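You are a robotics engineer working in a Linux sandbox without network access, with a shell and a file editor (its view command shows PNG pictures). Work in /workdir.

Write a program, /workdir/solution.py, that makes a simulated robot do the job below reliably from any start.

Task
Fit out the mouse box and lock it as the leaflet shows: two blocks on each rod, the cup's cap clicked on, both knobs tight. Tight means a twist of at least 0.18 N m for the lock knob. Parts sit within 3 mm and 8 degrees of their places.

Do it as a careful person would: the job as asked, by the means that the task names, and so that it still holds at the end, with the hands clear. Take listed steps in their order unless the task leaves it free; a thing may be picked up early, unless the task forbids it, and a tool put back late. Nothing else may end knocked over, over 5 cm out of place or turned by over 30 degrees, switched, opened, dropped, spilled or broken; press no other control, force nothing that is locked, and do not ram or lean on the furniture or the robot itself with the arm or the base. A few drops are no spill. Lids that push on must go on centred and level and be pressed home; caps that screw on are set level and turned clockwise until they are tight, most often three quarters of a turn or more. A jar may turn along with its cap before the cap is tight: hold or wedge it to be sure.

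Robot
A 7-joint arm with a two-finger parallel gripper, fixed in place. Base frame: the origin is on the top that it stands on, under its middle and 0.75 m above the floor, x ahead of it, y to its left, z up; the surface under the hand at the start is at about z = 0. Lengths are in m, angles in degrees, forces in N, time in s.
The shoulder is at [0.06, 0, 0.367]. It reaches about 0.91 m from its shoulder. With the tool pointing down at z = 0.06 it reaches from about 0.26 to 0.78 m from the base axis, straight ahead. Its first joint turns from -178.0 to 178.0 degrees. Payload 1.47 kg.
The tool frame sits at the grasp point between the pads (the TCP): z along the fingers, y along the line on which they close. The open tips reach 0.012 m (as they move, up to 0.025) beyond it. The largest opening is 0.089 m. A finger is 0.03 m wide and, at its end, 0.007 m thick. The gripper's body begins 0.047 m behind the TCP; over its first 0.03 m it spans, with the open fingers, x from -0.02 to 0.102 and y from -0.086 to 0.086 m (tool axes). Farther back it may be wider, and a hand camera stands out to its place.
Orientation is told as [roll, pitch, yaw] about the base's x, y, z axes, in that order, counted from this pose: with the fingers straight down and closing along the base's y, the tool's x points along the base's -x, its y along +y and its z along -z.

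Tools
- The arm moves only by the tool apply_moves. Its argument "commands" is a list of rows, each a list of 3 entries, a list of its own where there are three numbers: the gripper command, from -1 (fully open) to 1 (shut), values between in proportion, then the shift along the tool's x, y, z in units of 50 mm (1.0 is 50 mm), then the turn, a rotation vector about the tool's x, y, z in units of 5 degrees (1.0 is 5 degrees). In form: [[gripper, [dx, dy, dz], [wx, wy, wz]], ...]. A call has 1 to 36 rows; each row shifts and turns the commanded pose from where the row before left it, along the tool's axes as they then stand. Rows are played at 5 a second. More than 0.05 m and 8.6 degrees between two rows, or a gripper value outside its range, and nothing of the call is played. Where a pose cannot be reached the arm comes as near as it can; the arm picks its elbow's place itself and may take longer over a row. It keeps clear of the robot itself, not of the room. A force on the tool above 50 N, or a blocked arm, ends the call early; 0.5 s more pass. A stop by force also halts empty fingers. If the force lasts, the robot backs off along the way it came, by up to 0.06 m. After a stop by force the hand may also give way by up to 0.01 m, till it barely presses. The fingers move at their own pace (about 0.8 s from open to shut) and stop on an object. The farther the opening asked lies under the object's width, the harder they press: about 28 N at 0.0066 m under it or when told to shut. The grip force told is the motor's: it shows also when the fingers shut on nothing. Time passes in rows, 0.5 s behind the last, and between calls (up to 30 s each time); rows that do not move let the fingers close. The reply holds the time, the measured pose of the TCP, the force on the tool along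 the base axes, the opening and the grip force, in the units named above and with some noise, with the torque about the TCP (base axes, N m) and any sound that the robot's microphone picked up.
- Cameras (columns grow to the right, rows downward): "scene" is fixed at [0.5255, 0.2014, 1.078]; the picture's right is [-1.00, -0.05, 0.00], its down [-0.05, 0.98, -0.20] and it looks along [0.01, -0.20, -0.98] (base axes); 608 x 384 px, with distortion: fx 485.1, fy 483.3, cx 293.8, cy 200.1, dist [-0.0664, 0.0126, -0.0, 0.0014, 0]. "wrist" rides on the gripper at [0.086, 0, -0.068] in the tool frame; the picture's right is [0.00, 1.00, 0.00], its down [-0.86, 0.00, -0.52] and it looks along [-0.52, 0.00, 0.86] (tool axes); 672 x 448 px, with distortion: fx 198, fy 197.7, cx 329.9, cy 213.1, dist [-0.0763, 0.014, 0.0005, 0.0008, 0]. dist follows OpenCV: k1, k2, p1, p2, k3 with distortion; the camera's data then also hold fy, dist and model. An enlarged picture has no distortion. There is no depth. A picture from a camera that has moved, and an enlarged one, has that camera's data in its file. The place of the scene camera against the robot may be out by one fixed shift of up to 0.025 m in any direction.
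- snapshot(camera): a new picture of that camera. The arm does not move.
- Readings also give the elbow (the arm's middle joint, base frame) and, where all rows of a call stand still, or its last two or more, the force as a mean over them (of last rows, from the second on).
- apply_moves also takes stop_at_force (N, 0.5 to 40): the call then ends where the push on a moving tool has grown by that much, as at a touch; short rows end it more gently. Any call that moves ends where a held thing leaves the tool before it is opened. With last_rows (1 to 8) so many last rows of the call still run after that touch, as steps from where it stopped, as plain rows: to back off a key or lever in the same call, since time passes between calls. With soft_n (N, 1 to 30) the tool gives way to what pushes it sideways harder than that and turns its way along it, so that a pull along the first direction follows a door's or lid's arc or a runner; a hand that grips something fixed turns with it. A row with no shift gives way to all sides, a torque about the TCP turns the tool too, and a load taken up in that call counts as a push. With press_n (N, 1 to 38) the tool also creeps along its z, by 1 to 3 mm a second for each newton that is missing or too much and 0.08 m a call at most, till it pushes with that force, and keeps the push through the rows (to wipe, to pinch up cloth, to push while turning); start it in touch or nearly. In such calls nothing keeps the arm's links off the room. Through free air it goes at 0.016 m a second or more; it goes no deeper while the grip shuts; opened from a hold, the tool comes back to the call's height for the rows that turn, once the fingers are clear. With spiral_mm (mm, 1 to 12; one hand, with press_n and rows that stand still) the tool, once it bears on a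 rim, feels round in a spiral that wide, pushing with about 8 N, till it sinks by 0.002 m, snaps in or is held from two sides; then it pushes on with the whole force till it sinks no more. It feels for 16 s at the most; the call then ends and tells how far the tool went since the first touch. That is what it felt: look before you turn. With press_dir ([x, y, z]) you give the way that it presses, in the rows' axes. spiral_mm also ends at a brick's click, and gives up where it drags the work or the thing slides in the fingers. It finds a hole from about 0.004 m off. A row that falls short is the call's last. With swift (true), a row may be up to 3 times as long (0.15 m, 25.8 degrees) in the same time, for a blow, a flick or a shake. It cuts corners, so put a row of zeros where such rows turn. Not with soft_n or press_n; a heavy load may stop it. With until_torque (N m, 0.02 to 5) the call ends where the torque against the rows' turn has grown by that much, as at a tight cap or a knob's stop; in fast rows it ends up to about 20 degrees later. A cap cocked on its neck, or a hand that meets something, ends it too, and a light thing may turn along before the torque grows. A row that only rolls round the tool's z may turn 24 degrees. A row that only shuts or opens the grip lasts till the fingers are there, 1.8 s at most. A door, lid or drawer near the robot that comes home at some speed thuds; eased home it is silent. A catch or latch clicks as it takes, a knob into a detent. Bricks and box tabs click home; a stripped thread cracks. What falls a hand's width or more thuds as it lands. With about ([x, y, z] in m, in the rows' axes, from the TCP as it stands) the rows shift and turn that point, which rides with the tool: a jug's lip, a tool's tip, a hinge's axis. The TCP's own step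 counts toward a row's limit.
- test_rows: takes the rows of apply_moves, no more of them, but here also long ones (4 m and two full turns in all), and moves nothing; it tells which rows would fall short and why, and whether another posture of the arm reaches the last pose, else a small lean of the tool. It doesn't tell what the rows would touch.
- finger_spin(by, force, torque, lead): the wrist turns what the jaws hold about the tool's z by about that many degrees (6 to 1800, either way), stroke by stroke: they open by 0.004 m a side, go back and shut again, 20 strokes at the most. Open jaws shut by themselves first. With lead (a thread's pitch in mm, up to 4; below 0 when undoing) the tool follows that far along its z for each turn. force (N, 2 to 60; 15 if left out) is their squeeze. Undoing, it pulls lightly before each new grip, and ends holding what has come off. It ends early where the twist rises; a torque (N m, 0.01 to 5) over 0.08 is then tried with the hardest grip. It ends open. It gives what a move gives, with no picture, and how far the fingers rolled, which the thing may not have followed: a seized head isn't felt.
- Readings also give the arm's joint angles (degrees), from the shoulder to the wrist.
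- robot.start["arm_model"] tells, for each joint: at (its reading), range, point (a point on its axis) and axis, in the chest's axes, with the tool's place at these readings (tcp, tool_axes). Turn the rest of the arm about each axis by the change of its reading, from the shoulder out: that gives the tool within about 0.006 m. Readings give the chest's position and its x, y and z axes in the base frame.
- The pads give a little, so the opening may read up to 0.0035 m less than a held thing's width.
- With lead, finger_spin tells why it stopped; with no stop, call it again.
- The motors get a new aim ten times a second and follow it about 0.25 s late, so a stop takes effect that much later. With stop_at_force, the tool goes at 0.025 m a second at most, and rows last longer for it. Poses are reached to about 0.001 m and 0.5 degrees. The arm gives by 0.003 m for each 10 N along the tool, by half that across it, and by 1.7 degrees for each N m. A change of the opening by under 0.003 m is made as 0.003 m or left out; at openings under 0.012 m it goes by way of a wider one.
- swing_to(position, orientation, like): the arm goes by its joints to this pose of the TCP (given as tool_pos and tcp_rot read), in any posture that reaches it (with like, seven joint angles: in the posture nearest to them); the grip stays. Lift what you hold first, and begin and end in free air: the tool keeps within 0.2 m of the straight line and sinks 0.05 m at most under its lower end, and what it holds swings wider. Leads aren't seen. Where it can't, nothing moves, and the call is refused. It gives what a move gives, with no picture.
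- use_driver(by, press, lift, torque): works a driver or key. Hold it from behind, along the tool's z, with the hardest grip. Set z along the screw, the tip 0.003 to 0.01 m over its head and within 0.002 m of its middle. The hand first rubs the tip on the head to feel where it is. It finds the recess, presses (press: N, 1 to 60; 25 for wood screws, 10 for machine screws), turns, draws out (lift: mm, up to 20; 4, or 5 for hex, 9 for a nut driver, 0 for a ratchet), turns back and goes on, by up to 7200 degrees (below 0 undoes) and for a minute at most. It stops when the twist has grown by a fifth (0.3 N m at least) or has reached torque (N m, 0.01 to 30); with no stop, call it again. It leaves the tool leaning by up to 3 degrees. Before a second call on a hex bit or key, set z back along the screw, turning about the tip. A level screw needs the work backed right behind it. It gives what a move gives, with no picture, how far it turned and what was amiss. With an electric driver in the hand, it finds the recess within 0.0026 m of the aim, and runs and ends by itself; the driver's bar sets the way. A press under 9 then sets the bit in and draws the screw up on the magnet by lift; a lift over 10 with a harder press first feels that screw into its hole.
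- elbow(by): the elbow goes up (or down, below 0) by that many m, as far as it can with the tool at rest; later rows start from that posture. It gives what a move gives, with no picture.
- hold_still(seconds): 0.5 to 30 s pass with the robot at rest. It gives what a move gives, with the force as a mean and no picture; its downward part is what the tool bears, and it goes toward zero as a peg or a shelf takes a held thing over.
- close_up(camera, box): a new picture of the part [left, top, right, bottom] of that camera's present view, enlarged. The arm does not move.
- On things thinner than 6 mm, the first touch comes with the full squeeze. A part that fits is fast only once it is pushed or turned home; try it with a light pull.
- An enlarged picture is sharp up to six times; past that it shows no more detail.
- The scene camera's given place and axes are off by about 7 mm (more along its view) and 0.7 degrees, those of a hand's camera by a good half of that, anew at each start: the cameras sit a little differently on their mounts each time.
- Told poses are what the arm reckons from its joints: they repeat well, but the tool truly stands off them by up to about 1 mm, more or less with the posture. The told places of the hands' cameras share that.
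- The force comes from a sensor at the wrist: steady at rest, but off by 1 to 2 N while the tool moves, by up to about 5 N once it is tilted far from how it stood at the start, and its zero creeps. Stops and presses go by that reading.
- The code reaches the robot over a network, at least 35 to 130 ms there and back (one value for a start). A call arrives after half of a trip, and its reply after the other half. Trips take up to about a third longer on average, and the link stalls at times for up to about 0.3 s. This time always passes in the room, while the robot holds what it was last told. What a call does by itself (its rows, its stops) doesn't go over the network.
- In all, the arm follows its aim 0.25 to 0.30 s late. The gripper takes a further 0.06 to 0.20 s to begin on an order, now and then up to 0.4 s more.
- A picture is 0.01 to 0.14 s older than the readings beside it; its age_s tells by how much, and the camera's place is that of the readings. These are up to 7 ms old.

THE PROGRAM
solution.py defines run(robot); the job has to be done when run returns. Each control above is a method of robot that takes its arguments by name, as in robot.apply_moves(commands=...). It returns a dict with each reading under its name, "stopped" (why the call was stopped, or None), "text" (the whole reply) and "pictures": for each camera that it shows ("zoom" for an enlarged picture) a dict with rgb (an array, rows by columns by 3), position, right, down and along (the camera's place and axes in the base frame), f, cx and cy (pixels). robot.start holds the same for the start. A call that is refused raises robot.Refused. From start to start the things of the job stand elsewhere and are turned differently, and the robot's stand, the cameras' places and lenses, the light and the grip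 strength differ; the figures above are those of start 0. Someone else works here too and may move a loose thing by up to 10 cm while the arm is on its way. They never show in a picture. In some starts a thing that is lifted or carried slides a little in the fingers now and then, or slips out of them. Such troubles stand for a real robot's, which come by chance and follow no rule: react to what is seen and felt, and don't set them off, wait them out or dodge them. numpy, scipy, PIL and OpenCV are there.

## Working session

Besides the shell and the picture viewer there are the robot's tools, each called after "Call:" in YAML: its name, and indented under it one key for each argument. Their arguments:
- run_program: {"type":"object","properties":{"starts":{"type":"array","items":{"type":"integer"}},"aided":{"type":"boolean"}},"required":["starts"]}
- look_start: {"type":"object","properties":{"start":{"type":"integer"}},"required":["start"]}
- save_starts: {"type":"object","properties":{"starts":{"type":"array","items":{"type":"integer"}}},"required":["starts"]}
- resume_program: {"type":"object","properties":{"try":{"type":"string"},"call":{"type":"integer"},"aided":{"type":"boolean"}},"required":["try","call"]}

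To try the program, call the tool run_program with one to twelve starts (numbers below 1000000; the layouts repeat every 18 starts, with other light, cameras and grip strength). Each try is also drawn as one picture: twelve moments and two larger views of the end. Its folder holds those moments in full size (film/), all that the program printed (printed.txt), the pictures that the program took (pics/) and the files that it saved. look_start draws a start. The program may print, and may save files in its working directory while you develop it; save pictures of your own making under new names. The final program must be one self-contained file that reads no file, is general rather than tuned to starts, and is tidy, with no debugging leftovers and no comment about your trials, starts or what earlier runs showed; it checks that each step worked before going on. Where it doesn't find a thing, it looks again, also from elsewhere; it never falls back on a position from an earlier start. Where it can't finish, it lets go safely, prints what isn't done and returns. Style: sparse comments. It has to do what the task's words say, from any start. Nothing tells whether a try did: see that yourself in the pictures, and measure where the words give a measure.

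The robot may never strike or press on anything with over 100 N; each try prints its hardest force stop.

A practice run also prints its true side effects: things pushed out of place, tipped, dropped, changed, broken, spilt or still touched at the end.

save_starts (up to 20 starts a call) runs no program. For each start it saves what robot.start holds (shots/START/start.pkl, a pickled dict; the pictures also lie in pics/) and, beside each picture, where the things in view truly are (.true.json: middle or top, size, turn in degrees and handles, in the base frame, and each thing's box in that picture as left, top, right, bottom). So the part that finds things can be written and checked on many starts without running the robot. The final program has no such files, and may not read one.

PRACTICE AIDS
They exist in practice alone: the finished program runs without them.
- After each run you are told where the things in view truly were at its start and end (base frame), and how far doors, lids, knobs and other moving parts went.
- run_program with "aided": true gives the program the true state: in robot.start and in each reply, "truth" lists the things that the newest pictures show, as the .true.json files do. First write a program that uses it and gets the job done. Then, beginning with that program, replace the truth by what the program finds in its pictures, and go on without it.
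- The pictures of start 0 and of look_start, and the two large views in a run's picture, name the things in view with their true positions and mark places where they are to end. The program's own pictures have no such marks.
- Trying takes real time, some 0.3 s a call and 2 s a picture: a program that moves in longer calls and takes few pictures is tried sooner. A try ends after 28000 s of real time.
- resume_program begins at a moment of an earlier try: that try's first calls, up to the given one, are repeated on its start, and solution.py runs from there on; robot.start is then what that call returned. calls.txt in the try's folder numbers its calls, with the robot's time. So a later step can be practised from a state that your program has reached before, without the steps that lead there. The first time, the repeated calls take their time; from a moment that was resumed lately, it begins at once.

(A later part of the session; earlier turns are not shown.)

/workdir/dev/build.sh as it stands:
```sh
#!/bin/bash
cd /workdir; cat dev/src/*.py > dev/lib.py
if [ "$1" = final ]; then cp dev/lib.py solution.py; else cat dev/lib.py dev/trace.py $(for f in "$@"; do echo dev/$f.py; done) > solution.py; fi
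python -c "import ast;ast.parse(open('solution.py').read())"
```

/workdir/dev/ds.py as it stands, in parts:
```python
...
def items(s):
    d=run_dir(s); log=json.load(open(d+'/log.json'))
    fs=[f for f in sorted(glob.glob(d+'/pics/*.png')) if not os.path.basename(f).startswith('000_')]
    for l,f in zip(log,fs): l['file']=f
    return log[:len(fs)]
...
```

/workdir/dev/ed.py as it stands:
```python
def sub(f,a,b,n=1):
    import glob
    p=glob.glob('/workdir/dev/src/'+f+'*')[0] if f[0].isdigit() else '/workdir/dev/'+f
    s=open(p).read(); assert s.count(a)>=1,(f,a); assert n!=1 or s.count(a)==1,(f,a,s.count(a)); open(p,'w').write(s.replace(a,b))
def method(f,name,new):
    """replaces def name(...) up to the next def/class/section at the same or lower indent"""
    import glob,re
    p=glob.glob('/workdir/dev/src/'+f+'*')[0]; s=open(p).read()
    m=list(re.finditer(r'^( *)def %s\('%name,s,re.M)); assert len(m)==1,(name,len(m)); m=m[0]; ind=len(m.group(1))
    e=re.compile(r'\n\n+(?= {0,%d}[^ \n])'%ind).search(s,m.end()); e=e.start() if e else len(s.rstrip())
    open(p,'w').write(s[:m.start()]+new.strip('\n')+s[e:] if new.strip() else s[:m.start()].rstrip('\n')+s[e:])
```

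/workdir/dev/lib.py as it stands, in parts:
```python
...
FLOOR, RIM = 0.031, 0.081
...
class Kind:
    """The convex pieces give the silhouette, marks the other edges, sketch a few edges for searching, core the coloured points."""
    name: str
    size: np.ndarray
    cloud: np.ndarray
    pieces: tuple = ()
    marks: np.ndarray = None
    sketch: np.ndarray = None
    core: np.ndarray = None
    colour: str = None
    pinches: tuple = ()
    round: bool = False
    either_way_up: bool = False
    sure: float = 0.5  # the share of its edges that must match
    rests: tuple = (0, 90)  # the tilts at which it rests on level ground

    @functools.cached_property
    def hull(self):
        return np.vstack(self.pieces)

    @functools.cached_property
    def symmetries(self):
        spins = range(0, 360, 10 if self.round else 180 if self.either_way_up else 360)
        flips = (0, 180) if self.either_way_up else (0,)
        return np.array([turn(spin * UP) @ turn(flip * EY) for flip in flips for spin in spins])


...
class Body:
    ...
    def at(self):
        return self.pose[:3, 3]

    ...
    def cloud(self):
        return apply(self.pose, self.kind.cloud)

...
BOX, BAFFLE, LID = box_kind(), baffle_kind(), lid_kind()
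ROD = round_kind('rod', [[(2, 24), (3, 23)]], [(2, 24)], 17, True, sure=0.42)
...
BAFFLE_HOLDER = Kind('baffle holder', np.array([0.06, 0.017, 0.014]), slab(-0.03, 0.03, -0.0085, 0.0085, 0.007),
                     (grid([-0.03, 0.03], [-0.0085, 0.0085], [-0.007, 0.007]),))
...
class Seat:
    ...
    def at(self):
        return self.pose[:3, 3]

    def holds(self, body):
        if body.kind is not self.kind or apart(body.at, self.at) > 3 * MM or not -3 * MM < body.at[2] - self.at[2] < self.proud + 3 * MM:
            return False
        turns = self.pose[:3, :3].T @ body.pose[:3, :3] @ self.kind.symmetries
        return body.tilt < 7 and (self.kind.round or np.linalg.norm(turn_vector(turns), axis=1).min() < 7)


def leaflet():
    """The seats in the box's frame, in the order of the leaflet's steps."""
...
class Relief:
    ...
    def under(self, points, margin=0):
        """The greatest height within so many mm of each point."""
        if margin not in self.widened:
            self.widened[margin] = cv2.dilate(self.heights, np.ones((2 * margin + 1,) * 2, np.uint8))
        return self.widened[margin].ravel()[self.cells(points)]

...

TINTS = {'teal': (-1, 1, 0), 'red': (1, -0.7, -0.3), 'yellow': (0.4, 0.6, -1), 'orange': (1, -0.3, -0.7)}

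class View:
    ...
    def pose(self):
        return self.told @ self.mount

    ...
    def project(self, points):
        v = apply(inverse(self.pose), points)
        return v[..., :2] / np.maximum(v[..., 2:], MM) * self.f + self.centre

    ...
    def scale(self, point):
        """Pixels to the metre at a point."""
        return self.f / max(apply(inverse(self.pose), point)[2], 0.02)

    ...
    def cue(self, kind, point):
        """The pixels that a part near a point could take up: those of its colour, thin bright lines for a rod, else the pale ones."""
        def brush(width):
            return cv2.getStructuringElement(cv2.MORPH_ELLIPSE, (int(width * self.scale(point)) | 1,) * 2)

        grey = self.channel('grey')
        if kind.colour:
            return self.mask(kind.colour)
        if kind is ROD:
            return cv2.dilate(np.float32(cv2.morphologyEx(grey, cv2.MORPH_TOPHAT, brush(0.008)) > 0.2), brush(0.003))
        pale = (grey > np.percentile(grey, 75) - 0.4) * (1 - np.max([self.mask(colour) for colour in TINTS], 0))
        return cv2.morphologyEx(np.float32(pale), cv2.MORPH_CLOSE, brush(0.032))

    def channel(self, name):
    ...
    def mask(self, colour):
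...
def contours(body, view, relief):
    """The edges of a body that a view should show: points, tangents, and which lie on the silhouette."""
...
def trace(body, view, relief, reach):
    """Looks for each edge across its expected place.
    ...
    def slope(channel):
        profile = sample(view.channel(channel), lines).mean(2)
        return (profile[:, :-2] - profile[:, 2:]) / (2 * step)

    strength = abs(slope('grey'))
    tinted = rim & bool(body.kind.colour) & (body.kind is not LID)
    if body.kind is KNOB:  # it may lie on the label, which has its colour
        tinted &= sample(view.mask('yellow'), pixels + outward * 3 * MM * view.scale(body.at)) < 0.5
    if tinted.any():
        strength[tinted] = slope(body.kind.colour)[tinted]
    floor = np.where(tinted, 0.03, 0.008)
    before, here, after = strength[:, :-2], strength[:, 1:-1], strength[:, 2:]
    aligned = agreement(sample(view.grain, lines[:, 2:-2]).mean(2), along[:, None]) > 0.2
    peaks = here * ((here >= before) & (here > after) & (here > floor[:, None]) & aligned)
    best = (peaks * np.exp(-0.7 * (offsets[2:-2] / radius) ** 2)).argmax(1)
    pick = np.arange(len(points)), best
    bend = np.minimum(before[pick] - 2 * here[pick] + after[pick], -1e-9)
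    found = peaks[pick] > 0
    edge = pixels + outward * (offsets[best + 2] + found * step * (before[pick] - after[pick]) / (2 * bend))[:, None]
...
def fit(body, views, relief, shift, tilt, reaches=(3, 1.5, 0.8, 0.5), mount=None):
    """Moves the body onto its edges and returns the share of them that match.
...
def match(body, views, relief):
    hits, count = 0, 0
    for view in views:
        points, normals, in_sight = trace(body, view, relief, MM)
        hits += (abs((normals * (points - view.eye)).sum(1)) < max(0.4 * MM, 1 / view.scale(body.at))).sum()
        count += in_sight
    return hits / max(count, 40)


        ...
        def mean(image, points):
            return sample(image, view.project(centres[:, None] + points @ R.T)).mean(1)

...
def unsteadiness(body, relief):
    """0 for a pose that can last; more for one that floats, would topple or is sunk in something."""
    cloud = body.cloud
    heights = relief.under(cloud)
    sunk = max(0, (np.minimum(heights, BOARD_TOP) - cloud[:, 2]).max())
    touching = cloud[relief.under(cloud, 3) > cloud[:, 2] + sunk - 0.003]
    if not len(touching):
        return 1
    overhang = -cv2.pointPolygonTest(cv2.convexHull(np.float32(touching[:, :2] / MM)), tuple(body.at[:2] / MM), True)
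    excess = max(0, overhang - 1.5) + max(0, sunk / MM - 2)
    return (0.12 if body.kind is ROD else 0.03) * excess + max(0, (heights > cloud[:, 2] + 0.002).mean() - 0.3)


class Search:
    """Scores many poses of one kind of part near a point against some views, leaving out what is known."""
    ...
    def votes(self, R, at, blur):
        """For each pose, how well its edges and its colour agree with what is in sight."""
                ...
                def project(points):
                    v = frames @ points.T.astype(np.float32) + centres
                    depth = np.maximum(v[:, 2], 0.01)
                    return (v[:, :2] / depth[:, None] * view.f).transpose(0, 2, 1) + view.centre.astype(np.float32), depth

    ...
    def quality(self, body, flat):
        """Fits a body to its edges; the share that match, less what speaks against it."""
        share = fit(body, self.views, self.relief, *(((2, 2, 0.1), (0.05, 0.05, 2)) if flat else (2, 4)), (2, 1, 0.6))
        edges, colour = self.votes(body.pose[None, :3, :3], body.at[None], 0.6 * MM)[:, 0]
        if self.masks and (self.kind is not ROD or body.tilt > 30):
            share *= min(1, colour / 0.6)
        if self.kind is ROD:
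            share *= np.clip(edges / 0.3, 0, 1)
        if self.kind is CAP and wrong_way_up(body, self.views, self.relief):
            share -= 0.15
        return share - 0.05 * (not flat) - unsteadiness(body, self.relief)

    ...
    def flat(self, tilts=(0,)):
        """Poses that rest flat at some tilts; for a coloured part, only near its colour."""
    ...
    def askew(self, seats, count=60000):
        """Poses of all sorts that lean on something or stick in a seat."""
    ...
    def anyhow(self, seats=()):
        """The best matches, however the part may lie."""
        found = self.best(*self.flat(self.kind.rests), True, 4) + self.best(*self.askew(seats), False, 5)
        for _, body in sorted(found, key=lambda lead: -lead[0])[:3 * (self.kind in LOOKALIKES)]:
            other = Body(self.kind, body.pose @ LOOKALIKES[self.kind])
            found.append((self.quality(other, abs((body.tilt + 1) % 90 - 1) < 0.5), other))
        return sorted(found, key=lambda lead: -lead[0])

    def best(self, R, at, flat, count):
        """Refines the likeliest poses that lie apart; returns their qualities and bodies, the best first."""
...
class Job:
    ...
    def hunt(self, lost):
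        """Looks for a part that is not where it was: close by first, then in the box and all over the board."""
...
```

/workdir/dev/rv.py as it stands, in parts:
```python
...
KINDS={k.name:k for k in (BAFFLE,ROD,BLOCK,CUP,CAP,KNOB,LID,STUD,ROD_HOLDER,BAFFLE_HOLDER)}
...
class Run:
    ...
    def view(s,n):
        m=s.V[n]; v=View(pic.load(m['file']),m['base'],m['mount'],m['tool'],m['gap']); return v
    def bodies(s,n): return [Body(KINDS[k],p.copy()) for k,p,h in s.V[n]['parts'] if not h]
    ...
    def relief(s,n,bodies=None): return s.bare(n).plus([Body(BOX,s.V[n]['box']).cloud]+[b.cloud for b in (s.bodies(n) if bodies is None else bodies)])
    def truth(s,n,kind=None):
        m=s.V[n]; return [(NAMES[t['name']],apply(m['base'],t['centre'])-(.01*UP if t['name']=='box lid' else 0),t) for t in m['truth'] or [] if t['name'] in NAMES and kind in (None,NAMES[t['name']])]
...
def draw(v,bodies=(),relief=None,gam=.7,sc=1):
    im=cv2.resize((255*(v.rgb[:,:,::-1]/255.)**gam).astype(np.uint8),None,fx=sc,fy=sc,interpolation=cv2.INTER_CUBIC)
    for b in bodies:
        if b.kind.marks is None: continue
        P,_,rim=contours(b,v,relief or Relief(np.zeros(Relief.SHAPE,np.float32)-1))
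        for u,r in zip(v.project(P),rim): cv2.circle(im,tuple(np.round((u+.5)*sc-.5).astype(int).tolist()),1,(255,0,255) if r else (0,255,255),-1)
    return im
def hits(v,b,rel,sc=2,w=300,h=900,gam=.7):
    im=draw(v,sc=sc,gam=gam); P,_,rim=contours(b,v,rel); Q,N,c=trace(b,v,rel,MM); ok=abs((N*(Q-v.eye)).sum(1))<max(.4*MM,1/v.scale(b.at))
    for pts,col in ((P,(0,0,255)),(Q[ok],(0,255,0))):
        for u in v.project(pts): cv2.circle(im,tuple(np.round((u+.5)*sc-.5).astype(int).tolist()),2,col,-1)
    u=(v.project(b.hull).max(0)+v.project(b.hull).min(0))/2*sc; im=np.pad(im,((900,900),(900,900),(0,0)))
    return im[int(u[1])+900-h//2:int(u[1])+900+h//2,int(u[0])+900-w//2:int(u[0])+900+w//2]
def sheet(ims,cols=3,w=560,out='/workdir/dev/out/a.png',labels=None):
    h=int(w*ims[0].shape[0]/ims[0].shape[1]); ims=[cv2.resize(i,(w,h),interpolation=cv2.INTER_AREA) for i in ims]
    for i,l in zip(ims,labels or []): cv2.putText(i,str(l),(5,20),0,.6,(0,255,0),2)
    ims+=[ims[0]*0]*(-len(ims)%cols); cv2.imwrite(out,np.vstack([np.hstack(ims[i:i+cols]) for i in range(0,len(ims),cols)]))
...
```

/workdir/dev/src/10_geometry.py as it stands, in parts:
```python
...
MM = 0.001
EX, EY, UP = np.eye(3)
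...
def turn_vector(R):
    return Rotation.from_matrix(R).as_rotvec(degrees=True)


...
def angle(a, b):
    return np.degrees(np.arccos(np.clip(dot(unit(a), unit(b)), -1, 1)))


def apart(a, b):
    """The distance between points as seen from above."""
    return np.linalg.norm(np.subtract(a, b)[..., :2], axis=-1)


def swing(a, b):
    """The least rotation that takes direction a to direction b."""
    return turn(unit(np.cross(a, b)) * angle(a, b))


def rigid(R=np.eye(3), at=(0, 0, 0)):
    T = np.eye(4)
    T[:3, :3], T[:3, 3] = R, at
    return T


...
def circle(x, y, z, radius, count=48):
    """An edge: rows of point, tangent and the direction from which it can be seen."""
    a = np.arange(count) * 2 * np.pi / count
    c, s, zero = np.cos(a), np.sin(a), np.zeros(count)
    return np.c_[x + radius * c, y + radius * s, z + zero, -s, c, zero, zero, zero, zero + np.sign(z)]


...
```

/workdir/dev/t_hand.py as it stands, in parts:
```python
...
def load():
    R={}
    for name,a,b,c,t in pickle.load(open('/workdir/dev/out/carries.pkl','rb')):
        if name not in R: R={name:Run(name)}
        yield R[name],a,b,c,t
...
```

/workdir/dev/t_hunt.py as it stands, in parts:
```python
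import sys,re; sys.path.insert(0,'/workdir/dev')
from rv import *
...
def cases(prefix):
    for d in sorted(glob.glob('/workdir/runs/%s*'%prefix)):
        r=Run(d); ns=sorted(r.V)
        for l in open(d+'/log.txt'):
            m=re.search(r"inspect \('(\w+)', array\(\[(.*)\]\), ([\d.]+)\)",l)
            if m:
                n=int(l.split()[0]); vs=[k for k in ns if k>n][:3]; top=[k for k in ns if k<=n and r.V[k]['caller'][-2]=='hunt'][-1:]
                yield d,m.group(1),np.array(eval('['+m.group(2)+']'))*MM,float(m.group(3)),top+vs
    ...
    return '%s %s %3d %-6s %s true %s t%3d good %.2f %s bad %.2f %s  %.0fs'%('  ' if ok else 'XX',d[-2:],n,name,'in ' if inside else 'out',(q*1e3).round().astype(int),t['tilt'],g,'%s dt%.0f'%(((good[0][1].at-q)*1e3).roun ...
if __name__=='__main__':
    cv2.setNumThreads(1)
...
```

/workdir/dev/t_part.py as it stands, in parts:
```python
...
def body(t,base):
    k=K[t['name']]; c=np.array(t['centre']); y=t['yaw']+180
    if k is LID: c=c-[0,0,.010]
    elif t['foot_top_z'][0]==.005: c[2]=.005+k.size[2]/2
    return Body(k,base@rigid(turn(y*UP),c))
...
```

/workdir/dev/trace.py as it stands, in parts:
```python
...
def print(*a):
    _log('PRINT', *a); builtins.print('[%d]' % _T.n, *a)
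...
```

```bash
cd /workdir && export OMP_NUM_THREADS=1 OPENBLAS_NUM_THREADS=1 && cp dev/out/hunt.txt dev/out/hunt0.txt && cat > /tmp/e.py <<'EOF'
import sys; sys.path.insert(0,'/workdir/dev')
from ed import *
sub('30',"'orange': (1, -0.3, -0.7)}","'orange': (1, -0.3, -0.7), 'steel': (-1, 0, 1)}")
sub('30','''            return cv2.dilate(np.float32(cv2.morphologyEx(grey, cv2.MORPH_TOPHAT, brush(0.008)) > 0.2), brush(0.003))
        pale = (grey > np.percentile(grey, 75) - 0.4) * (1 - np.max([self.mask(colour) for colour in TINTS], 0))
''','''            gleam, tinge = (cv2.morphologyEx(image, cv2.MORPH_TOPHAT, brush(0.009)) for image in (grey, self.channel('steel')))
            return cv2.dilate(np.float32((gleam > 0.2) | (tinge > 0.055)), brush(0.003))
        pale = (grey > np.percentile(grey, 75) - 0.4) * (1 - np.max(list(self.masks.values()), 0))
''')
sub('30','thin bright lines for a rod','thin bright or bluish lines for a rod')
method('30','mask','''
    @functools.cached_property
    def masks(self):
        logs = np.log(cv2.GaussianBlur(self.rgb, (0, 0), 1.0) + 10)
        rg, gb = logs[..., 0] - logs[..., 1], logs[..., 1] - logs[..., 2]
        masks = {'teal': (rg < -0.33) & (gb < 0.33) & (gb > -0.1), 'red': rg - gb > 0.5,
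                 'yellow': (gb > 0.55) & (rg < 0.3 * gb + 0.02) & (rg > -0.1), 'orange': (rg > 0.33) & (gb > 0.38) & (rg > 0.42 * gb)}
        return {colour: np.float32(mask) for colour, mask in masks.items()}
''')
import re,glob
for f in glob.glob('/workdir/dev/src/*.py'):
    s=open(f).read(); s2=re.sub(r"\.mask\(([^()]*)\)",r".masks[\1]",s)
    if s2!=s: open(f,'w').write(s2)
sub('30','''    floor = np.where(tinted''','''    if body.kind is ROD and body.tilt > 30 and body.at[2] < FLOOR:  # on the board it differs more in hue than in brightness
        strength = np.maximum(0.5 * strength, 2 * slope('steel'))
    floor = np.where(tinted''')
sub('35','''            share *= np.clip(edges / 0.3, 0, 1)
''','''            in_sight = np.mean([len(contours(body, view, self.relief)[0]) for view in self.views])
            share *= np.clip(edges / 0.3, 0, 1) * min(1, in_sight / 40)
''')
EOF
python /tmp/e.py && dev/build.sh && grep -n "\.mask(" dev/*.py | head; cat > /tmp/cmp.py <<'EOF'
import re,sys
def rd(f):
    d={}
    for l in open(f):
        m=re.match(r'(..) (\d+) +(\d+) (\w+) +(in|out).*good (\S+).*bad (\S+)',l)
        if m: d[m.group(2,3,4,5)]=(float(m.group(6)),float(m.group(7)),l.rstrip())
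    return d
a,b=rd('/workdir/dev/out/hunt0.txt'),rd('/workdir/dev/out/hunt.txt')
for k in a:
    if k in b and (abs(a[k][0]-b[k][0])>.05 or abs(a[k][1]-b[k][1])>.05 and max(a[k][1],b[k][1])>.38 or b[k][2][:2]=='XX'): print('%.2f %.2f ->'%a[k][:2],b[k][2])
EOF
(NP=2 timeout 560 python dev/t_hunt.py 018 rod; python /tmp/cmp.py)
```

```text
dev/t_shape4.py:13:            rel=r.relief(n,[x for x in bodies if x is not p]); v.channel('grey'); v.mask('teal'); kind0.colour and v.channel(kind0.colour); v.rgb=v.rgb.astype(np.uint8)
80 cases; wrong 19
-1.00 0.26 ->    18 309 rod    in  true [-141  -77   28] t  0 good 0.55 [-0.4 -0.9  0.9] dt0 bad 0.25 [-49 -75  31] t90  3s
-1.00 0.45 ->    18 321 rod    out true [-141  -77   28] t  0 good -1.00  bad 0.31 [-105  -75   27] t69  3s
-1.00 0.42 -> XX 18 375 rod    in  true [-141  -62   23] t 41 good -1.00  bad 0.40 [-134    8   43] t1  3s
-1.00 0.27 -> XX 18 384 rod    out true [-141  -62   23] t 41 good -1.00  bad 0.44 [-110   42   82] t90  3s
-1.00 0.51 -> XX 18 393 rod    in  true [-141  -62   23] t 41 good -1.00  bad 0.38 [-113 -140    9] t83  3s
-1.00 0.24 -> XX 18 405 rod    out true [-141  -62   23] t 41 good -1.00  bad 0.43 [-108   46   76] t90  3s
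-1.00 0.68 -> XX 18 435 rod    out true [-141  -62   23] t 41 good -1.00  bad 0.51 [-110   44   82] t90  3s
-1.00 0.33 -> XX 18 505 rod    in  true [-141  -62   23] t 41 good -1.00  bad 0.36 [-108  -14   76] t81  3s
-1.00 0.26 -> XX 18 538 rod    out true [-141  -62   23] t 41 good -1.00  bad 0.43 [-81  70  83] t90  3s
0.62 0.40 ->    18 580 rod    in  true [-141  -62   23] t 41 good 0.61 [-0.4 -1.   2.2] dt0 bad 0.28 [-111  -73   31] t90  3s
-1.00 0.27 -> XX 18 595 rod    out true [-141  -62   23] t 41 good -1.00  bad 0.46 [-110   42   82] t89  3s
-1.00 0.28 -> XX 18 619 rod    out true [-141  -62   23] t 41 good -1.00  bad 0.47 [-81  70  82] t90  3s
0.46 0.33 ->    20 386 rod    in  true [-80 -47  34] t 90 good 0.56 [-1.  -1.5  2.1] dt1 bad 0.39 [-82 -48  35] t65  3s
0.61 0.31 -> XX 20 415 rod    in  true [-66 -47  34] t 90 good 0.38 [-1.7 -1.  -0. ] dt0 bad 0.32 [-68 -47  32] t77  2s
0.61 0.45 ->    20 466 rod    in  true [-52 -42  34] t 90 good 0.60 [-0.2 -1.5 -0.2] dt0 bad 0.36 [-54 -44  32] t73  3s
0.68 0.48 ->    20 486 rod    in  true [-47 -39  34] t 90 good 0.69 [-0.4 -1.9 -0.1] dt0 bad 0.54 [-47 -40  32] t77  3s
0.55 0.35 ->    21 134 rod    in  true [ 12 -60  33] t 90 good 0.55 [-1.5  1.   0.8] dt0 bad 0.40 [ 11 -59  38] t83  3s
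0.60 0.22 ->    21 311 rod    in  true [ 12 -60  33] t 90 good 0.60 [-1.3  1.2  0.8] dt0 bad 0.44 [ 10 -59  34] t77  3s
0.42 0.40 -> XX 21 331 rod    in  true [ 12 -60  33] t 90 good 0.42 [-1.1  0.8  0.4] dt3 bad 0.38 [ 12 -60  36] t72  3s
0.62 0.40 ->    21 358 rod    in  true [ 12 -60  33] t 90 good 0.62 [-1.5  1.1  0.3] dt0 bad 0.48 [ 10 -59  32] t76  3s
0.42 0.36 -> XX 21 399 rod    in  true [ 12 -60  33] t 90 good 0.38 [-1.5  0.8 -0.8] dt7 bad 0.36 [ 12 -60  33] t71  3s
0.43 -0.21 ->    24 325 rod    in  true [-165  145    9] t 90 good 0.56 [-0.2  0.  -2.4] dt0 bad -0.15 [-165  145    5] t82  2s
0.68 0.11 ->    24 335 rod    out true [-165  145    9] t 90 good -0.07 [-3.3 -0.  -1.5] dt9 bad 0.07 [-251  214    8] t90  2s
0.27 -0.41 ->    24 385 rod    in  true [-165  144    9] t 90 good 0.43 [ 0.1  0.  -2.9] dt0 bad -1.12 [-164  144    5] t79  3s
-1.00 0.56 -> XX 24 397 rod    out true [-165  144    9] t 90 good -1.00  bad 0.54 [ 59 146   8] t90  3s
-1.00 0.63 -> XX 24 419 rod    out true [-165  144    9] t 90 good -1.00  bad 0.62 [ 58 146   8] t90  3s
-1.00 0.57 -> XX 24 440 rod    out true [-165  144    9] t 90 good -1.00  bad 0.54 [ 60 146   8] t90  3s
-1.00 0.64 -> XX 24 461 rod    out true [-165  144    9] t 90 good -1.00  bad 0.59 [ 60 146   8] t90  3s
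-1.00 0.62 -> XX 24 482 rod    out true [-165  144    9] t 90 good -1.00  bad 0.61 [ 61 146   8] t90  2s
-1.00 0.73 -> XX 24 503 rod    out true [-165  144    9] t 90 good -1.00  bad 0.71 [ 61 146   8] t90  3s
-1.00 0.62 -> XX 24 542 rod    out true [-165  144    9] t 90 good -1.00  bad 0.62 [ 56 146   8] t90  2s
```

```bash
cd /workdir && export OMP_NUM_THREADS=1 OPENBLAS_NUM_THREADS=1 && cat > /tmp/t.py <<'EOF'
import sys; sys.path.insert(0,'/workdir/dev')
from rv import *
r=Run('018_start24'); ns=sorted(r.V); ims=[];ims2=[]
rod=Body(ROD,rigid(swing(UP,np.array([-.97,-.24,0])),[-.165,.1445,.0087]))
for n in [k for k in ns if 313<k<=325][:4]+[k for k in ns if 376<k<=385][:3]:
    v=r.view(n); rel=r.relief(n); u=v.project(rod.at).astype(int); s=int(.04*v.scale(rod.at))
    def crop(im): return cv2.resize(np.pad(im,((300,300),(300,300),(0,0)))[u[1]+300-s:u[1]+300+s,u[0]+300-s:u[0]+300+s],(220,220),interpolation=cv2.INTER_CUBIC)
    ims.append(crop(draw(v,gam=1))); st=v.channel('steel'); ims2.append(crop(np.uint8(np.clip((st-np.median(st))*600+100,0,255))[...,None].repeat(3,2)))
    print(n,v.scale(rod.at))
cv2.imwrite('dev/out/a.png',np.vstack([np.hstack(ims),np.hstack(ims2)]))
EOF
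python /tmp/t.py
```

```text
316 1294.8174487079884
319 2895.7366852556897
322 2858.256350189666
325 2854.6545625187264
379 2276.045882542377
382 2390.793740048442
385 2261.0210719403553
```

View /workdir/dev/out/a.png

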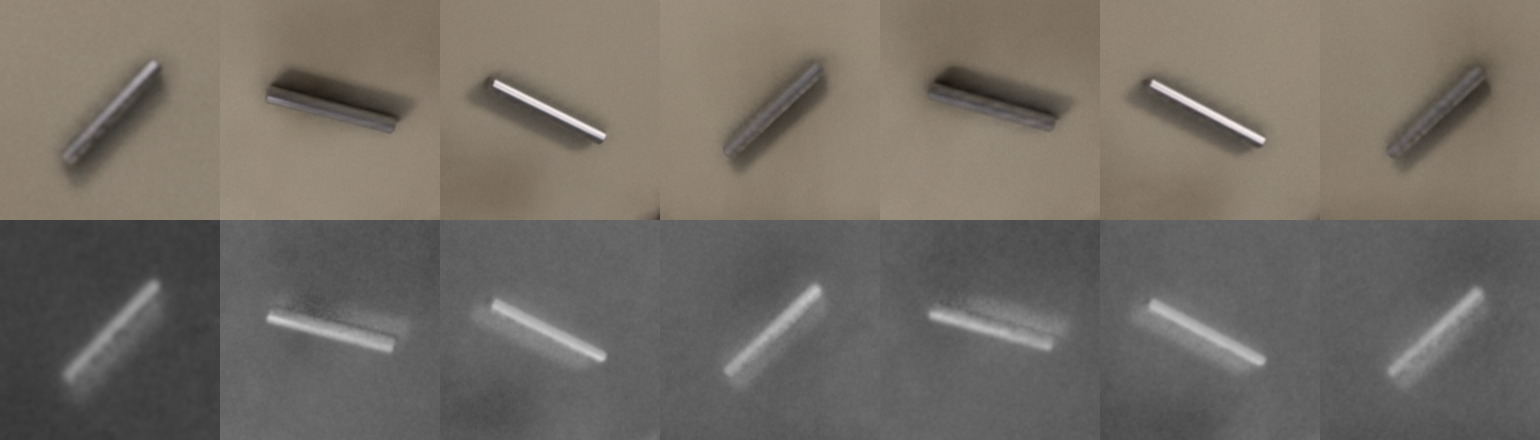

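```bash
cd /workdir && export OMP_NUM_THREADS=1 OPENBLAS_NUM_THREADS=1 && cat > /tmp/t.py <<'EOF'
import sys; sys.path.insert(0,'/workdir/dev')
from rv import *
r=Run('018_start24'); ns=sorted(r.V); rows=[]
for grp in ([k for k in ns if 313<k<=325][:4],[k for k in ns if 376<k<=385][:3]):
    vs=[r.view(n) for n in grp]; rel=r.relief(grp[0],[b for b in r.bodies(grp[0]) if b.kind is not ROD])
    rod=Body(ROD,rigid(swing(UP,np.array([-.97,-.24,0])),[-.165,.1445,.008]))
    q=fit(rod,vs,rel,(2,2,.1),(.05,.05,2),(2,1,.6)); print(q,rod.at*1e3,rod.axis,[round(match(rod,[v],rel),2) for v in vs])
    for v in vs:
        Q,N,c=trace(rod,v,rel,1.5*MM); miss=(N*(Q-v.eye)).sum(1)*1e3; print(len(Q),c,np.percentile(miss,[10,30,50,70,90]))
    S=Search(ROD,vs,rel,[],rod.at,.045); print(S.votes(rod.pose[None,:3,:3],rod.at[None],.6*MM).ravel(),unsteadiness(rod,rel))
    rows+= [hits(v,rod,rel,2,330,330) for v in vs]
sheet(rows,4,330)
EOF
python /tmp/t.py
```

```text
0.46111111111111114 [-165.29  144.25    8.02] [-0.97 -0.25  0.  ] [np.float64(0.57), np.float64(0.92), np.float64(0.14), np.float64(0.21)]
55 90 [-0.63 -0.26 -0.05  0.02  0.14]
89 90 [-0.39 -0.31 -0.26 -0.17 -0.08]
59 90 [-1.5  -1.38 -1.24  0.11  0.79]
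84 90 [-1.37 -1.1  -0.02  0.46  0.59]
[0.49 0.96] 0.0
0.34814814814814815 [-164.78  144.41    7.91] [0.97 0.24 0.  ] [np.float64(0.03), np.float64(0.42), np.float64(0.59)]
81 90 [-1.5  -1.27  0.2   0.69  0.94]
83 90 [-0.75 -0.58 -0.44 -0.12  0.22]
88 90 [-0.85 -0.32 -0.08  0.19  1.48]
[0.57 0.99] 0.0
```

View /workdir/dev/out/a.png

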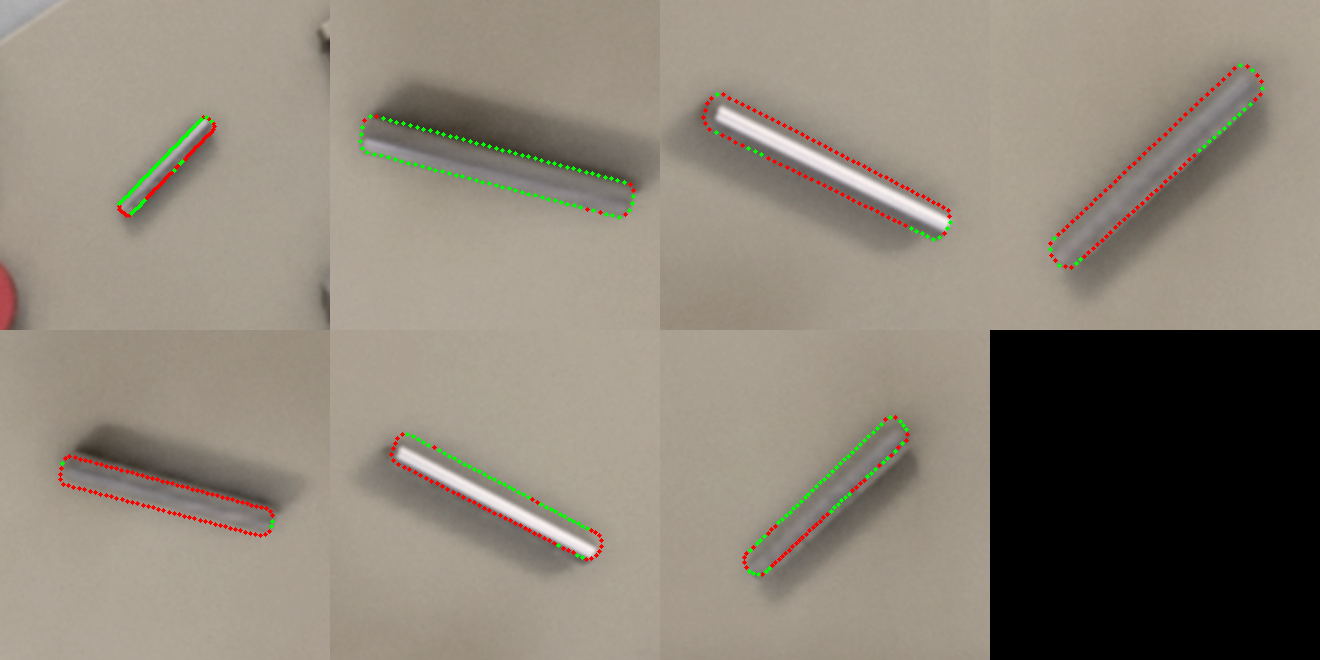

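```bash
cd /workdir && export OMP_NUM_THREADS=1 OPENBLAS_NUM_THREADS=1 && cat > dev/t_q.py <<'EOF'
# collects candidate leads of every inspection with several quality measures
import sys,re; sys.path.insert(0,'/workdir/dev')
from t_hunt import *
def tolmatch(body,views,relief,tol):
    h=c=0
    for view in views:
        P,N,n=trace(body,view,relief,MM); h+=(abs((N*(P-view.eye)).sum(1))<max(tol*MM,1/view.scale(body.at))).sum(); c+=n
    return h/max(c,40)
def own(body,views,relief,reaches):
    h=c=0
    for view in views:
        b=Body(body.kind,body.pose); n=len(contours(b,view,relief)[0]); h+=fit(b,[view],relief,.3,.02,reaches)*max(n,40); c+=n
    return h/max(c,40)
def one(c):
    d,name,p,rad,vs=c; r=Run(d); kind=KINDS[name]; n=vs[-1]
    known=r.bodies(n); tr=[(q,t) for k in vs for _,q,t in r.truth(k,kind) if all(np.linalg.norm(q-b.at)>.007 for b in known if b.kind is kind)]
    known=[b for b in known if b.kind is not ROD or b.tilt<10]
    for s in (1,-1):
        if not any(b.kind is BAFFLE_HOLDER and b.at[0]*s>0 for b in known): known.append(Body(BAFFLE_HOLDER,rigid(at=(s*.062,.151,.012))))
    rel=r.relief(n,known)
    seats=[replace(s,pose=r.V[n]['box']@s.pose) for s in leaflet() if s.kind is kind]; seats=[s for s in seats if apart(s.at,p)<rad+.03 and not any(s.holds(b) for b in known)]
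    p=np.r_[p[:2],min(rel.under(p,5),FLOOR)+.01]
    if not tr: return None
    views=[r.view(k) for k in vs]; f=Search(kind,views,rel,known,p,max(rad,.045)).anyhow(seats)
    q,t=min(tr,key=lambda x:apart(x[0],p)); tol={LID:.01,BAFFLE:.007}.get(kind,.004)
    def dt(b): return min(abs(b.tilt-t['tilt']),abs(180-b.tilt-t['tilt']) if kind.either_way_up else 99)
    out=[]
    for s,b in f[:6]:
        m=match(b,views,rel); pen=unsteadiness(b,rel)
        out.append(dict(s=s,good=np.linalg.norm(b.at-q)<tol and dt(b)<12,near=np.linalg.norm(b.at-q)<.012,m=m,m7=tolmatch(b,views,rel,.7),o=own(b,views,rel,(1,.6)),pen=pen,at=b.at,tilt=b.tilt,err=b.at-q))
    return dict(d=d[-11:],n=n,name=name,inside=apart(q,p)<max(rad,.045),q=q,t=t['tilt'],leads=out)
if __name__=='__main__':
    cv2.setNumThreads(1)
    cs=[c for pre in sys.argv[1].split(',') for c in cases(pre) if len(sys.argv)<3 or c[1] in sys.argv[2:]]; print(len(cs))
    with Pool(2) as P: res=[x for x in P.map(one,cs,1) if x]
    pickle.dump(res,open('/workdir/dev/out/q.pkl','wb'))
EOF
time timeout 575 python dev/t_q.py 017,018 rod
```

```text
116
real	2m46.884s
user	5m28.185s
sys	0m0.706s
```

```bash
cd /workdir && cat > dev/t_q2.py <<'EOF'
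import pickle,numpy as np,sys
res=pickle.load(open('/workdir/dev/out/q.pkl','rb'))
for name in sorted({r['name'] for r in res}):
  for key in ('m','m7','o'):
    G=[];B=[];W=0
    for r in res:
        if r['name']!=name: continue
        sc=lambda l:l['s']+(l[key]-l['m'])*np.clip((l['s']+l['pen']+.03)/max(l['m'],.01),0,1)
        g=max([sc(l) for l in r['leads'] if l['good']],default=-1); b=max([sc(l) for l in r['leads'] if not l['near']],default=-1); nb=max([sc(l) for l in r['leads'] if l['near'] and not l['good']],default=-1)
        if r['inside']: G.append(g); W+=nb>g and nb>.47
        B.append((b,r['d'],r['n'],[(l['at']*1e3).round().tolist() for l in r['leads'] if sc(l)==b][:1]))
    B.sort(reverse=True)
    print(name,key,'n',len(G),'good low',np.sort(G)[:12].round(2),'med %.2f'%np.median(G),'wrong near',W); print('    bad high',[round(float(b[0]),2) for b in B[:10]],[b[1:] for b in B[:3]])
EOF
python dev/t_q2.py
```

```text
rod m n 54 good low [-1.   -1.   -1.    0.38  0.38  0.42  0.43  0.44  0.46  0.46  0.47  0.48] med 0.56 wrong near 0
    bad high [0.54, 0.51, 0.47, 0.46, 0.44, 0.43, 0.43, 0.41, 0.4, 0.4] [('017_start27', 171, [[110.0, 43.0, 81.0]]), ('018_start18', 435, [[-110.0, 44.0, 82.0]]), ('018_start18', 619, [[-81.0, 70.0, 82.0]])]
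rod m7 n 54 good low [-1.   -1.   -1.    0.42  0.51  0.55  0.56  0.56  0.57  0.59  0.59  0.59] med 0.66 wrong near 1
    bad high [0.57, 0.56, 0.55, 0.53, 0.52, 0.5, 0.5, 0.49, 0.48, 0.47] [('018_start18', 405, [[-108.0, 46.0, 76.0]]), ('018_start18', 493, [[-28.0, -75.0, 30.0]]), ('017_start27', 171, [[110.0, 43.0, 81.0]])]
rod o n 54 good low [-1.   -1.   -1.    0.48  0.48  0.51  0.51  0.52  0.53  0.53  0.53  0.54] med 0.60 wrong near 0
    bad high [0.54, 0.52, 0.52, 0.5, 0.49, 0.49, 0.47, 0.47, 0.46, 0.45] [('017_start27', 171, [[110.0, 43.0, 81.0]]), ('017_start21', 182, [[-106.0, 43.0, 84.0]]), ('018_start18', 435, [[-110.0, 44.0, 82.0]])]
```

```bash
cd /workdir && cat > /tmp/t.py <<'EOF'
import pickle,numpy as np
res=pickle.load(open('/workdir/dev/out/q.pkl','rb'))
for r in res:
    for l in r['leads']:
        s7=l['s']+(l['m7']-l['m'])*np.clip((l['s']+l['pen']+.03)/max(l['m'],.01),0,1)
        if not l['near'] and s7>.42: print(r['d'],r['n'],'%.2f'%s7,(l['at']*1e3).round(),round(l['tilt']),'pen %.2f'%l['pen'])
    if r['inside'] and not any(l['good'] and l['s']>.4 for l in r['leads']): print('MISS',r['d'],r['n'],(r['q']*1e3).round(),r['t'],[('%.2f'%l['s'],(l['err']*1e3).round().tolist(),round(l['tilt'])) for l in r['leads'][:3]])
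EOF
python /tmp/t.py
```

```text
017_start21 182 0.52 [-107.   46.   74.] 63 pen 0.06
017_start21 182 0.45 [-106.   43.   84.] 90 pen 0.00
017_start21 182 0.45 [-106.   43.   84.] 90 pen 0.00
017_start27 171 0.55 [110.  43.  81.] 89 pen 0.00
017_start27 171 0.55 [110.  43.  81.] 89 pen 0.00
017_start27 171 0.46 [110.  47.  79.] 72 pen 0.00
017_start27 171 0.45 [110.  46.  80.] 71 pen 0.00
018_start18 291 0.50 [-239. -141.    8.] 90 pen 0.34
018_start18 375 0.43 [-134.    8.   43.] 1 pen 0.00
018_start18 375 0.45 [-105.    1.   92.] 19 pen 0.00
MISS 018_start18 375 [-141.  -62.   23.] 41 [('0.40', [6.0, 69.0, 20.0], 1), ('0.29', [36.0, 63.0, 69.0], 19), ('0.23', [30.0, 25.0, 61.0], 90)]
018_start18 384 0.46 [-110.   42.   82.] 90 pen 0.00
018_start18 384 0.46 [-110.   42.   82.] 90 pen 0.00
018_start18 384 0.48 [-109.   49.   70.] 61 pen 0.02
MISS 018_start18 393 [-141.  -62.   23.] 41 [('0.38', [28.0, -78.0, -14.0], 83), ('0.36', [12.0, -78.0, -15.0], 83), ('0.24', [30.0, 23.0, 61.0], 90)]
018_start18 405 0.57 [-108.   46.   76.] 90 pen 0.00
018_start18 405 0.55 [-108.   47.   76.] 90 pen 0.00
018_start18 405 0.49 [-108.   47.   74.] 66 pen 0.00
018_start18 405 0.45 [-108.   44.   81.] 72 pen 0.00
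018_start18 435 0.53 [-110.   44.   82.] 90 pen 0.00
018_start18 435 0.50 [-109.   44.   84.] 90 pen 0.00
018_start18 435 0.50 [-109.   44.   84.] 90 pen 0.00
018_start18 435 0.53 [-109.   46.   77.] 86 pen 0.00
018_start18 435 0.44 [-107.   45.   78.] 66 pen 0.00
018_start18 455 0.46 [ 40. -75.  26.] 89 pen 0.00
018_start18 455 0.45 [ 32. -73.  31.] 90 pen 0.01
018_start18 493 0.56 [-28. -75.  30.] 70 pen 0.00
018_start18 493 0.50 [-30. -75.  28.] 66 pen 0.05
018_start18 493 0.48 [-58. -75.  28.] 66 pen 0.04
018_start18 505 0.44 [-108.  -14.   76.] 81 pen 0.10
MISS 018_start18 505 [-141.  -62.   23.] 41 [('0.36', [32.0, 48.0, 53.0], 81), ('0.30', [33.0, 47.0, 61.0], 90), ('0.29', [33.0, 48.0, 61.0], 90)]
018_start18 514 0.42 [-110.  -37.   83.] 83 pen 0.00
018_start18 529 0.47 [-86. -68.  77.] 90 pen 0.00
018_start18 538 0.46 [-81.  70.  83.] 90 pen 0.00
018_start18 538 0.46 [-81.  70.  83.] 90 pen 0.00
018_start18 538 0.46 [-110.   43.   82.] 90 pen 0.00
018_start18 538 0.47 [-82.  70.  84.] 90 pen 0.00
018_start18 538 0.45 [-108.   46.   75.] 64 pen 0.00
018_start18 595 0.50 [-110.   42.   82.] 89 pen 0.00
018_start18 595 0.48 [-110.   44.   82.] 89 pen 0.00
018_start18 595 0.44 [-80.  70.  82.] 90 pen 0.00
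018_start18 595 0.44 [-80.  70.  82.] 90 pen 0.00
018_start18 604 0.44 [-134.    7.   45.] 14 pen 0.00
018_start18 619 0.48 [-81.  70.  82.] 90 pen 0.00
018_start18 619 0.49 [-81.  70.  82.] 90 pen 0.00
018_start18 619 0.48 [-110.   44.   82.] 90 pen 0.00
018_start18 619 0.47 [-110.   45.   82.] 90 pen 0.00
018_start18 619 0.43 [-84.  69.  85.] 73 pen 0.00
018_start18 619 0.46 [-76.  66.  34.] 90 pen 0.04
MISS 018_start20 415 [-66. -47.  34.] 90 [('0.38', [-2.0, -1.0, -0.0], 90), ('0.32', [-2.0, -0.0, -2.0], 77), ('0.30', [-2.0, -1.0, -2.0], 75)]
MISS 018_start21 399 [ 12. -60.  33.] 90 [('0.38', [-2.0, 1.0, -1.0], 83), ('0.36', [-2.0, 1.0, -0.0], 84), ('0.36', [0.0, 1.0, -0.0], 71)]
```

```bash
cd /workdir && export OMP_NUM_THREADS=1 OPENBLAS_NUM_THREADS=1 && cat > /tmp/e.py <<'EOF'
import sys; sys.path.insert(0,'/workdir/dev')
from ed import *
sub('30','''    hits, count = 0, 0
''','''    hits, count, tolerance = 0, 0, (0.4 if len(views) == 1 else 0.65) * MM
''')
sub('30','max(0.4 * MM, 1 / view.scale(body.at))','max(tolerance, 1 / view.scale(body.at))')
sub('35','''    return (0.12 if body.kind is ROD else 0.03) * excess + max''','''    if body.kind is ROD:  # rims and ledges look like a rod but would not hold one
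        foot = cloud[cloud[:, 2].argmin()]
        excess += max(0, (foot[2] - relief.under(foot + circle(0, 0, 0, 0.006, 8)[:, :3]).min()) / MM - 10)
    return (0.12 if body.kind is ROD else 0.03) * excess + max''')
sub('35','''        found = self.best(*self.flat(self.kind.rests), True, 4) + self.best(*self.askew(seats), False, 5)
''','''        found = self.best(*self.flat(self.kind.rests), True, 4)
        for quality, body in self.best(*self.askew(seats), False, 5):
            level = [other for _, other in found if np.linalg.norm(other.at - body.at) < 0.004 and abs(other.axis @ body.axis) > 0.997]
            found.append((quality, level[0] if level and angle(level[0].pose[:3, 2], body.pose[:3, 2]) % 175 < 5 and (self.kind.round and (self.kind.either_way_up or level[0].axis @ body.axis > 0)) else body))
''')
EOF
python - <<'EOF'
s=open('/tmp/e.py').read()
i=s.index("sub('35','''        found = self.best")
s=s[:i]+'''sub('35',"""        found = self.best(*self.flat(self.kind.rests), True, 4) + self.best(*self.askew(seats), False, 5)
""","""        found = self.best(*self.flat(self.kind.rests), True, 4)
        for quality, body in self.best(*self.askew(seats), False, 5):
            found.append((quality, next((other for _, other in found if alike(body, other, 0.004, 5)), body)))
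""")
sub('20',"""def round_kind(""",\'\'\'def alike(a, b, distance, degrees):
    """Whether two bodies of one kind lie the same way."""
    turns = a.pose[:3, :3].T @ b.pose[:3, :3] @ a.kind.symmetries
    misses = angle(turns[..., 2], UP) if a.kind.round else np.linalg.norm(turn_vector(turns), axis=1)
    return np.linalg.norm(a.at - b.at) < distance and misses.min() < degrees


def round_kind(\'\'\')
sub('20',"""        turns = self.pose[:3, :3].T @ body.pose[:3, :3] @ self.kind.symmetries
        return body.tilt < 7 and (self.kind.round or np.linalg.norm(turn_vector(turns), axis=1).min() < 7)
""","""        return alike(self, body, np.inf, 7)
""")
'''
open('/tmp/e.py','w').write(s)
EOF
python /tmp/e.py && dev/build.sh && sed -i "s/for key in ('m','m7','o')/for key in ('m',)/" dev/t_q2.py && sed -i "s/m7=tolmatch(b,views,rel,.7),o=own(b,views,rel,(1,.6)),//" dev/t_q.py && time python dev/t_q.py 017,018 && python dev/t_q2.py
```

```text
358
Still running in the background as job /tmp/bash_jobs.1000/37d24d01fd83 (pid 6740).
```

```bash
cd /workdir && grep -h "\. finge" runs/01[678]*/log.txt | sed 's/.*el 0.[0-9]* //' | cut -c1-420 | head -12; ls runs/018_start20; cat runs/018_start20/printed.txt | tail -12
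```

```text
['mean force: [0.39, -0.95, -0.34]', 'fingers rolled: 1080.0', 'strokes: 7']
['mean force: [-0.37, -0.5, 0.56]', 'fingers rolled: 940.0', 'strokes: 6']
['mean force: [0.24, -0.87, 0.58]', 'fingers rolled: 133.0', 'strokes: 3', 'stopped: the twist at the wrist rose to the torque asked for']
['mean force: [-0.19, -0.52, -0.28]', 'fingers rolled: 1050.0', 'strokes: 7']
['mean force: [-0.43, -0.67, -0.02]', 'fingers rolled: 940.0', 'strokes: 6']
['mean force: [-0.37, -0.51, 0.31]', 'fingers rolled: 183.0', 'strokes: 4', 'stopped: the twist at the wrist rose to the torque asked for']
['mean force: [-1.08, 0.26, 0.23]', 'fingers rolled: 1060.0', 'strokes: 7']
['mean force: [-0.75, 0.16, 0.07]', 'fingers rolled: 890.0', 'strokes: 6']
['mean force: [-0.66, 0.0, 0.27]', 'fingers rolled: 233.0', 'strokes: 4', 'stopped: the twist at the wrist rose to the torque asked for']
['mean force: [-0.31, 0.16, 0.22]', 'fingers rolled: 1040.0', 'strokes: 7']
['mean force: [-0.54, 0.55, 0.18]', 'fingers rolled: 900.0', 'strokes: 6']
['mean force: [-0.05, 0.56, 0.3]', 'fingers rolled: 234.0', 'strokes: 4', 'stopped: the twist at the wrist rose to the torque asked for']
calls.txt
film
film.png
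log.txt
pics
printed.txt
solution.py
views.pkl
[474] the rod could not be gripped where it lay
[494] the rod could not be gripped where it lay
[514] the rod could not be gripped where it lay
[527] GIVEN UP ('rod', -1, 0)
[538] INJECT block 0.59
[539] the block slipped out
[584] INJECT block 0.20
[585] the block slipped out
[707] INJECT knob 0.95
[708] the knob slipped out
[799] The box is fitted out and locked.
calls 799 pics 165 cpu 264 rss 402
```

```bash
cd /workdir && cat /tmp/bash_jobs.1000/37d24d01fd83/stdout | cut -c1-260; cat > /tmp/t.py <<'EOF'
import pickle,numpy as np
res=pickle.load(open('/workdir/dev/out/q.pkl','rb'))
for r in res:
    L=r['leads']
    if L and not L[0]['good'] and L[0]['s']>.44: l=L[0]; print('BAD ',r['d'],r['n'],r['name'],'%.2f'%l['s'],(l['at']*1e3).round(),round(l['tilt']),'true',(r['q']*1e3).round(),r['t'],['%.2f'%x['s'] for x in L if x['good']][:1])
    elif r['inside'] and not any(l['good'] and l['s']>.5 for l in L): print('MISS',r['d'],r['n'],r['name'],(r['q']*1e3).round(),r['t'],[('%.2f'%l['s'],(l['err']*1e3).round().tolist(),round(l['tilt'])) for l in L[:2]])
EOF
python /tmp/t.py
```

```text
358
baffle m n 68 good low [0.64 0.65 0.66 0.66 0.7  0.7  0.71 0.71 0.71 0.72 0.72 0.72] med 0.82 wrong near 0
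    bad high [0.68, 0.67, 0.67, 0.67, 0.66, 0.65, 0.63, 0.54, 0.53, 0.52] [('018_start24', 122, [[66.0, 91.0, 7.0]]), ('018_start24', 205, [[66.0, 91.0, 7.0]]), ('018_start24', 175, [[66.0, 91.0, 7.0]])]
block m n 18 good low [0.66 0.7  0.74 0.75 0.77 0.79 0.79 0.82 0.82 0.82 0.83 0.84] med 0.82 wrong near 0
    bad high [-1.0, -1.0, -1.0, -1.0, -1.0, -1.0, -1.0, -1.0, -1.0, -1.0] [('018_start27', 521, []), ('018_start27', 478, []), ('018_start27', 447, [])]
cap m n 13 good low [0.67 0.68 0.72 0.72 0.74 0.75 0.76 0.76 0.79 0.79 0.88 0.92] med 0.76 wrong near 0
    bad high [-1.0, -1.0, -1.0, -1.0, -1.0, -1.0, -1.0, -1.0, -1.0, -1.0] [('018_start21', 655, []), ('018_start21', 623, []), ('018_start21', 591, [])]
cup m n 42 good low [0.71 0.72 0.73 0.73 0.76 0.8  0.8  0.8  0.8  0.8  0.81 0.83] med 0.85 wrong near 1
    bad high [0.4, 0.4, 0.38, 0.38, 0.38, 0.37, 0.37, 0.35, 0.35, 0.34] [('018_start27', 982, [[253.0, 40.0, 26.0]]), ('018_start27', 1472, [[329.0, -102.0, 22.0]]), ('018_start27', 1235, [[329.0, -102.0, 22.0]])]
knob m n 17 good low [0.68 0.69 0.71 0.71 0.75 0.78 0.8  0.83 0.84 0.86 0.87 0.88] med 0.84 wrong near 0
    bad high [0.33, 0.3, 0.27, 0.25, 0.23, 0.19, -1.0, -1.0, -1.0, -1.0] [('017_start18', 763, [[68.0, 43.0, 99.0]]), ('017_start18', 748, [[18.0, 33.0, 94.0]]), ('017_start18', 724, [[-49.0, 43.0, 98.0]])]
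lid m n 7 good low [0.7  0.74 0.75 0.8  0.82 0.86 0.86] med 0.80 wrong near 0
    bad high [0.5, 0.33, 0.27, 0.25, 0.22, 0.21, 0.19, 0.19, 0.13, 0.12] [('017_start24', 618, [[171.0, 35.0, 7.0]]), ('018_start19', 767, [[166.0, 74.0, 7.0]]), ('017_start20', 456, [[165.0, -55.0, 30.0]])]
rod m n 54 good low [-1.   -1.   -1.    0.41  0.51  0.54  0.54  0.55  0.56  0.57  0.58  0.58] med 0.65 wrong near 1
    bad high [0.5, 0.42, 0.42, 0.37, 0.36, 0.36, 0.33, 0.33, 0.31, 0.29] [('018_start18', 291, [[-239.0, -141.0, 8.0]]), ('018_start18', 493, [[-58.0, -75.0, 28.0]]), ('018_start18', 393, [[-113.0, -140.0, 9.0]])]
BAD  018_start18 291 rod 0.50 [-239. -141.    8.] 90 true [-141.  -77.   28.] 0 []
MISS 018_start18 375 rod [-141.  -62.   23.] 41 [('0.00', [6.0, 69.0, 20.0], 1), ('-0.28', [5.0, -2.0, -2.0], 24)]
MISS 018_start18 393 rod [-141.  -62.   23.] 41 [('0.42', [28.0, -78.0, -14.0], 83), ('0.41', [12.0, -78.0, -15.0], 83)]
MISS 018_start18 505 rod [-141.  -62.   23.] 41 [('-0.03', [74.0, -13.0, 1.0], 76), ('-0.25', [7.0, -2.0, -2.0], 21)]
BAD  018_start19 666 cup 0.80 [-212.   20.   18.] 180 true [-212.   21.   18.] 0 ['0.80']
MISS 018_start20 415 rod [-66. -47.  34.] 90 [('0.41', [-2.0, -1.0, -0.0], 90), ('0.40', [-2.0, -1.0, -2.0], 75)]
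BAD  018_start21 125 rod 0.51 [ 11. -59.  34.] 77 true [ 12. -60.  33.] 90 ['0.51']
```

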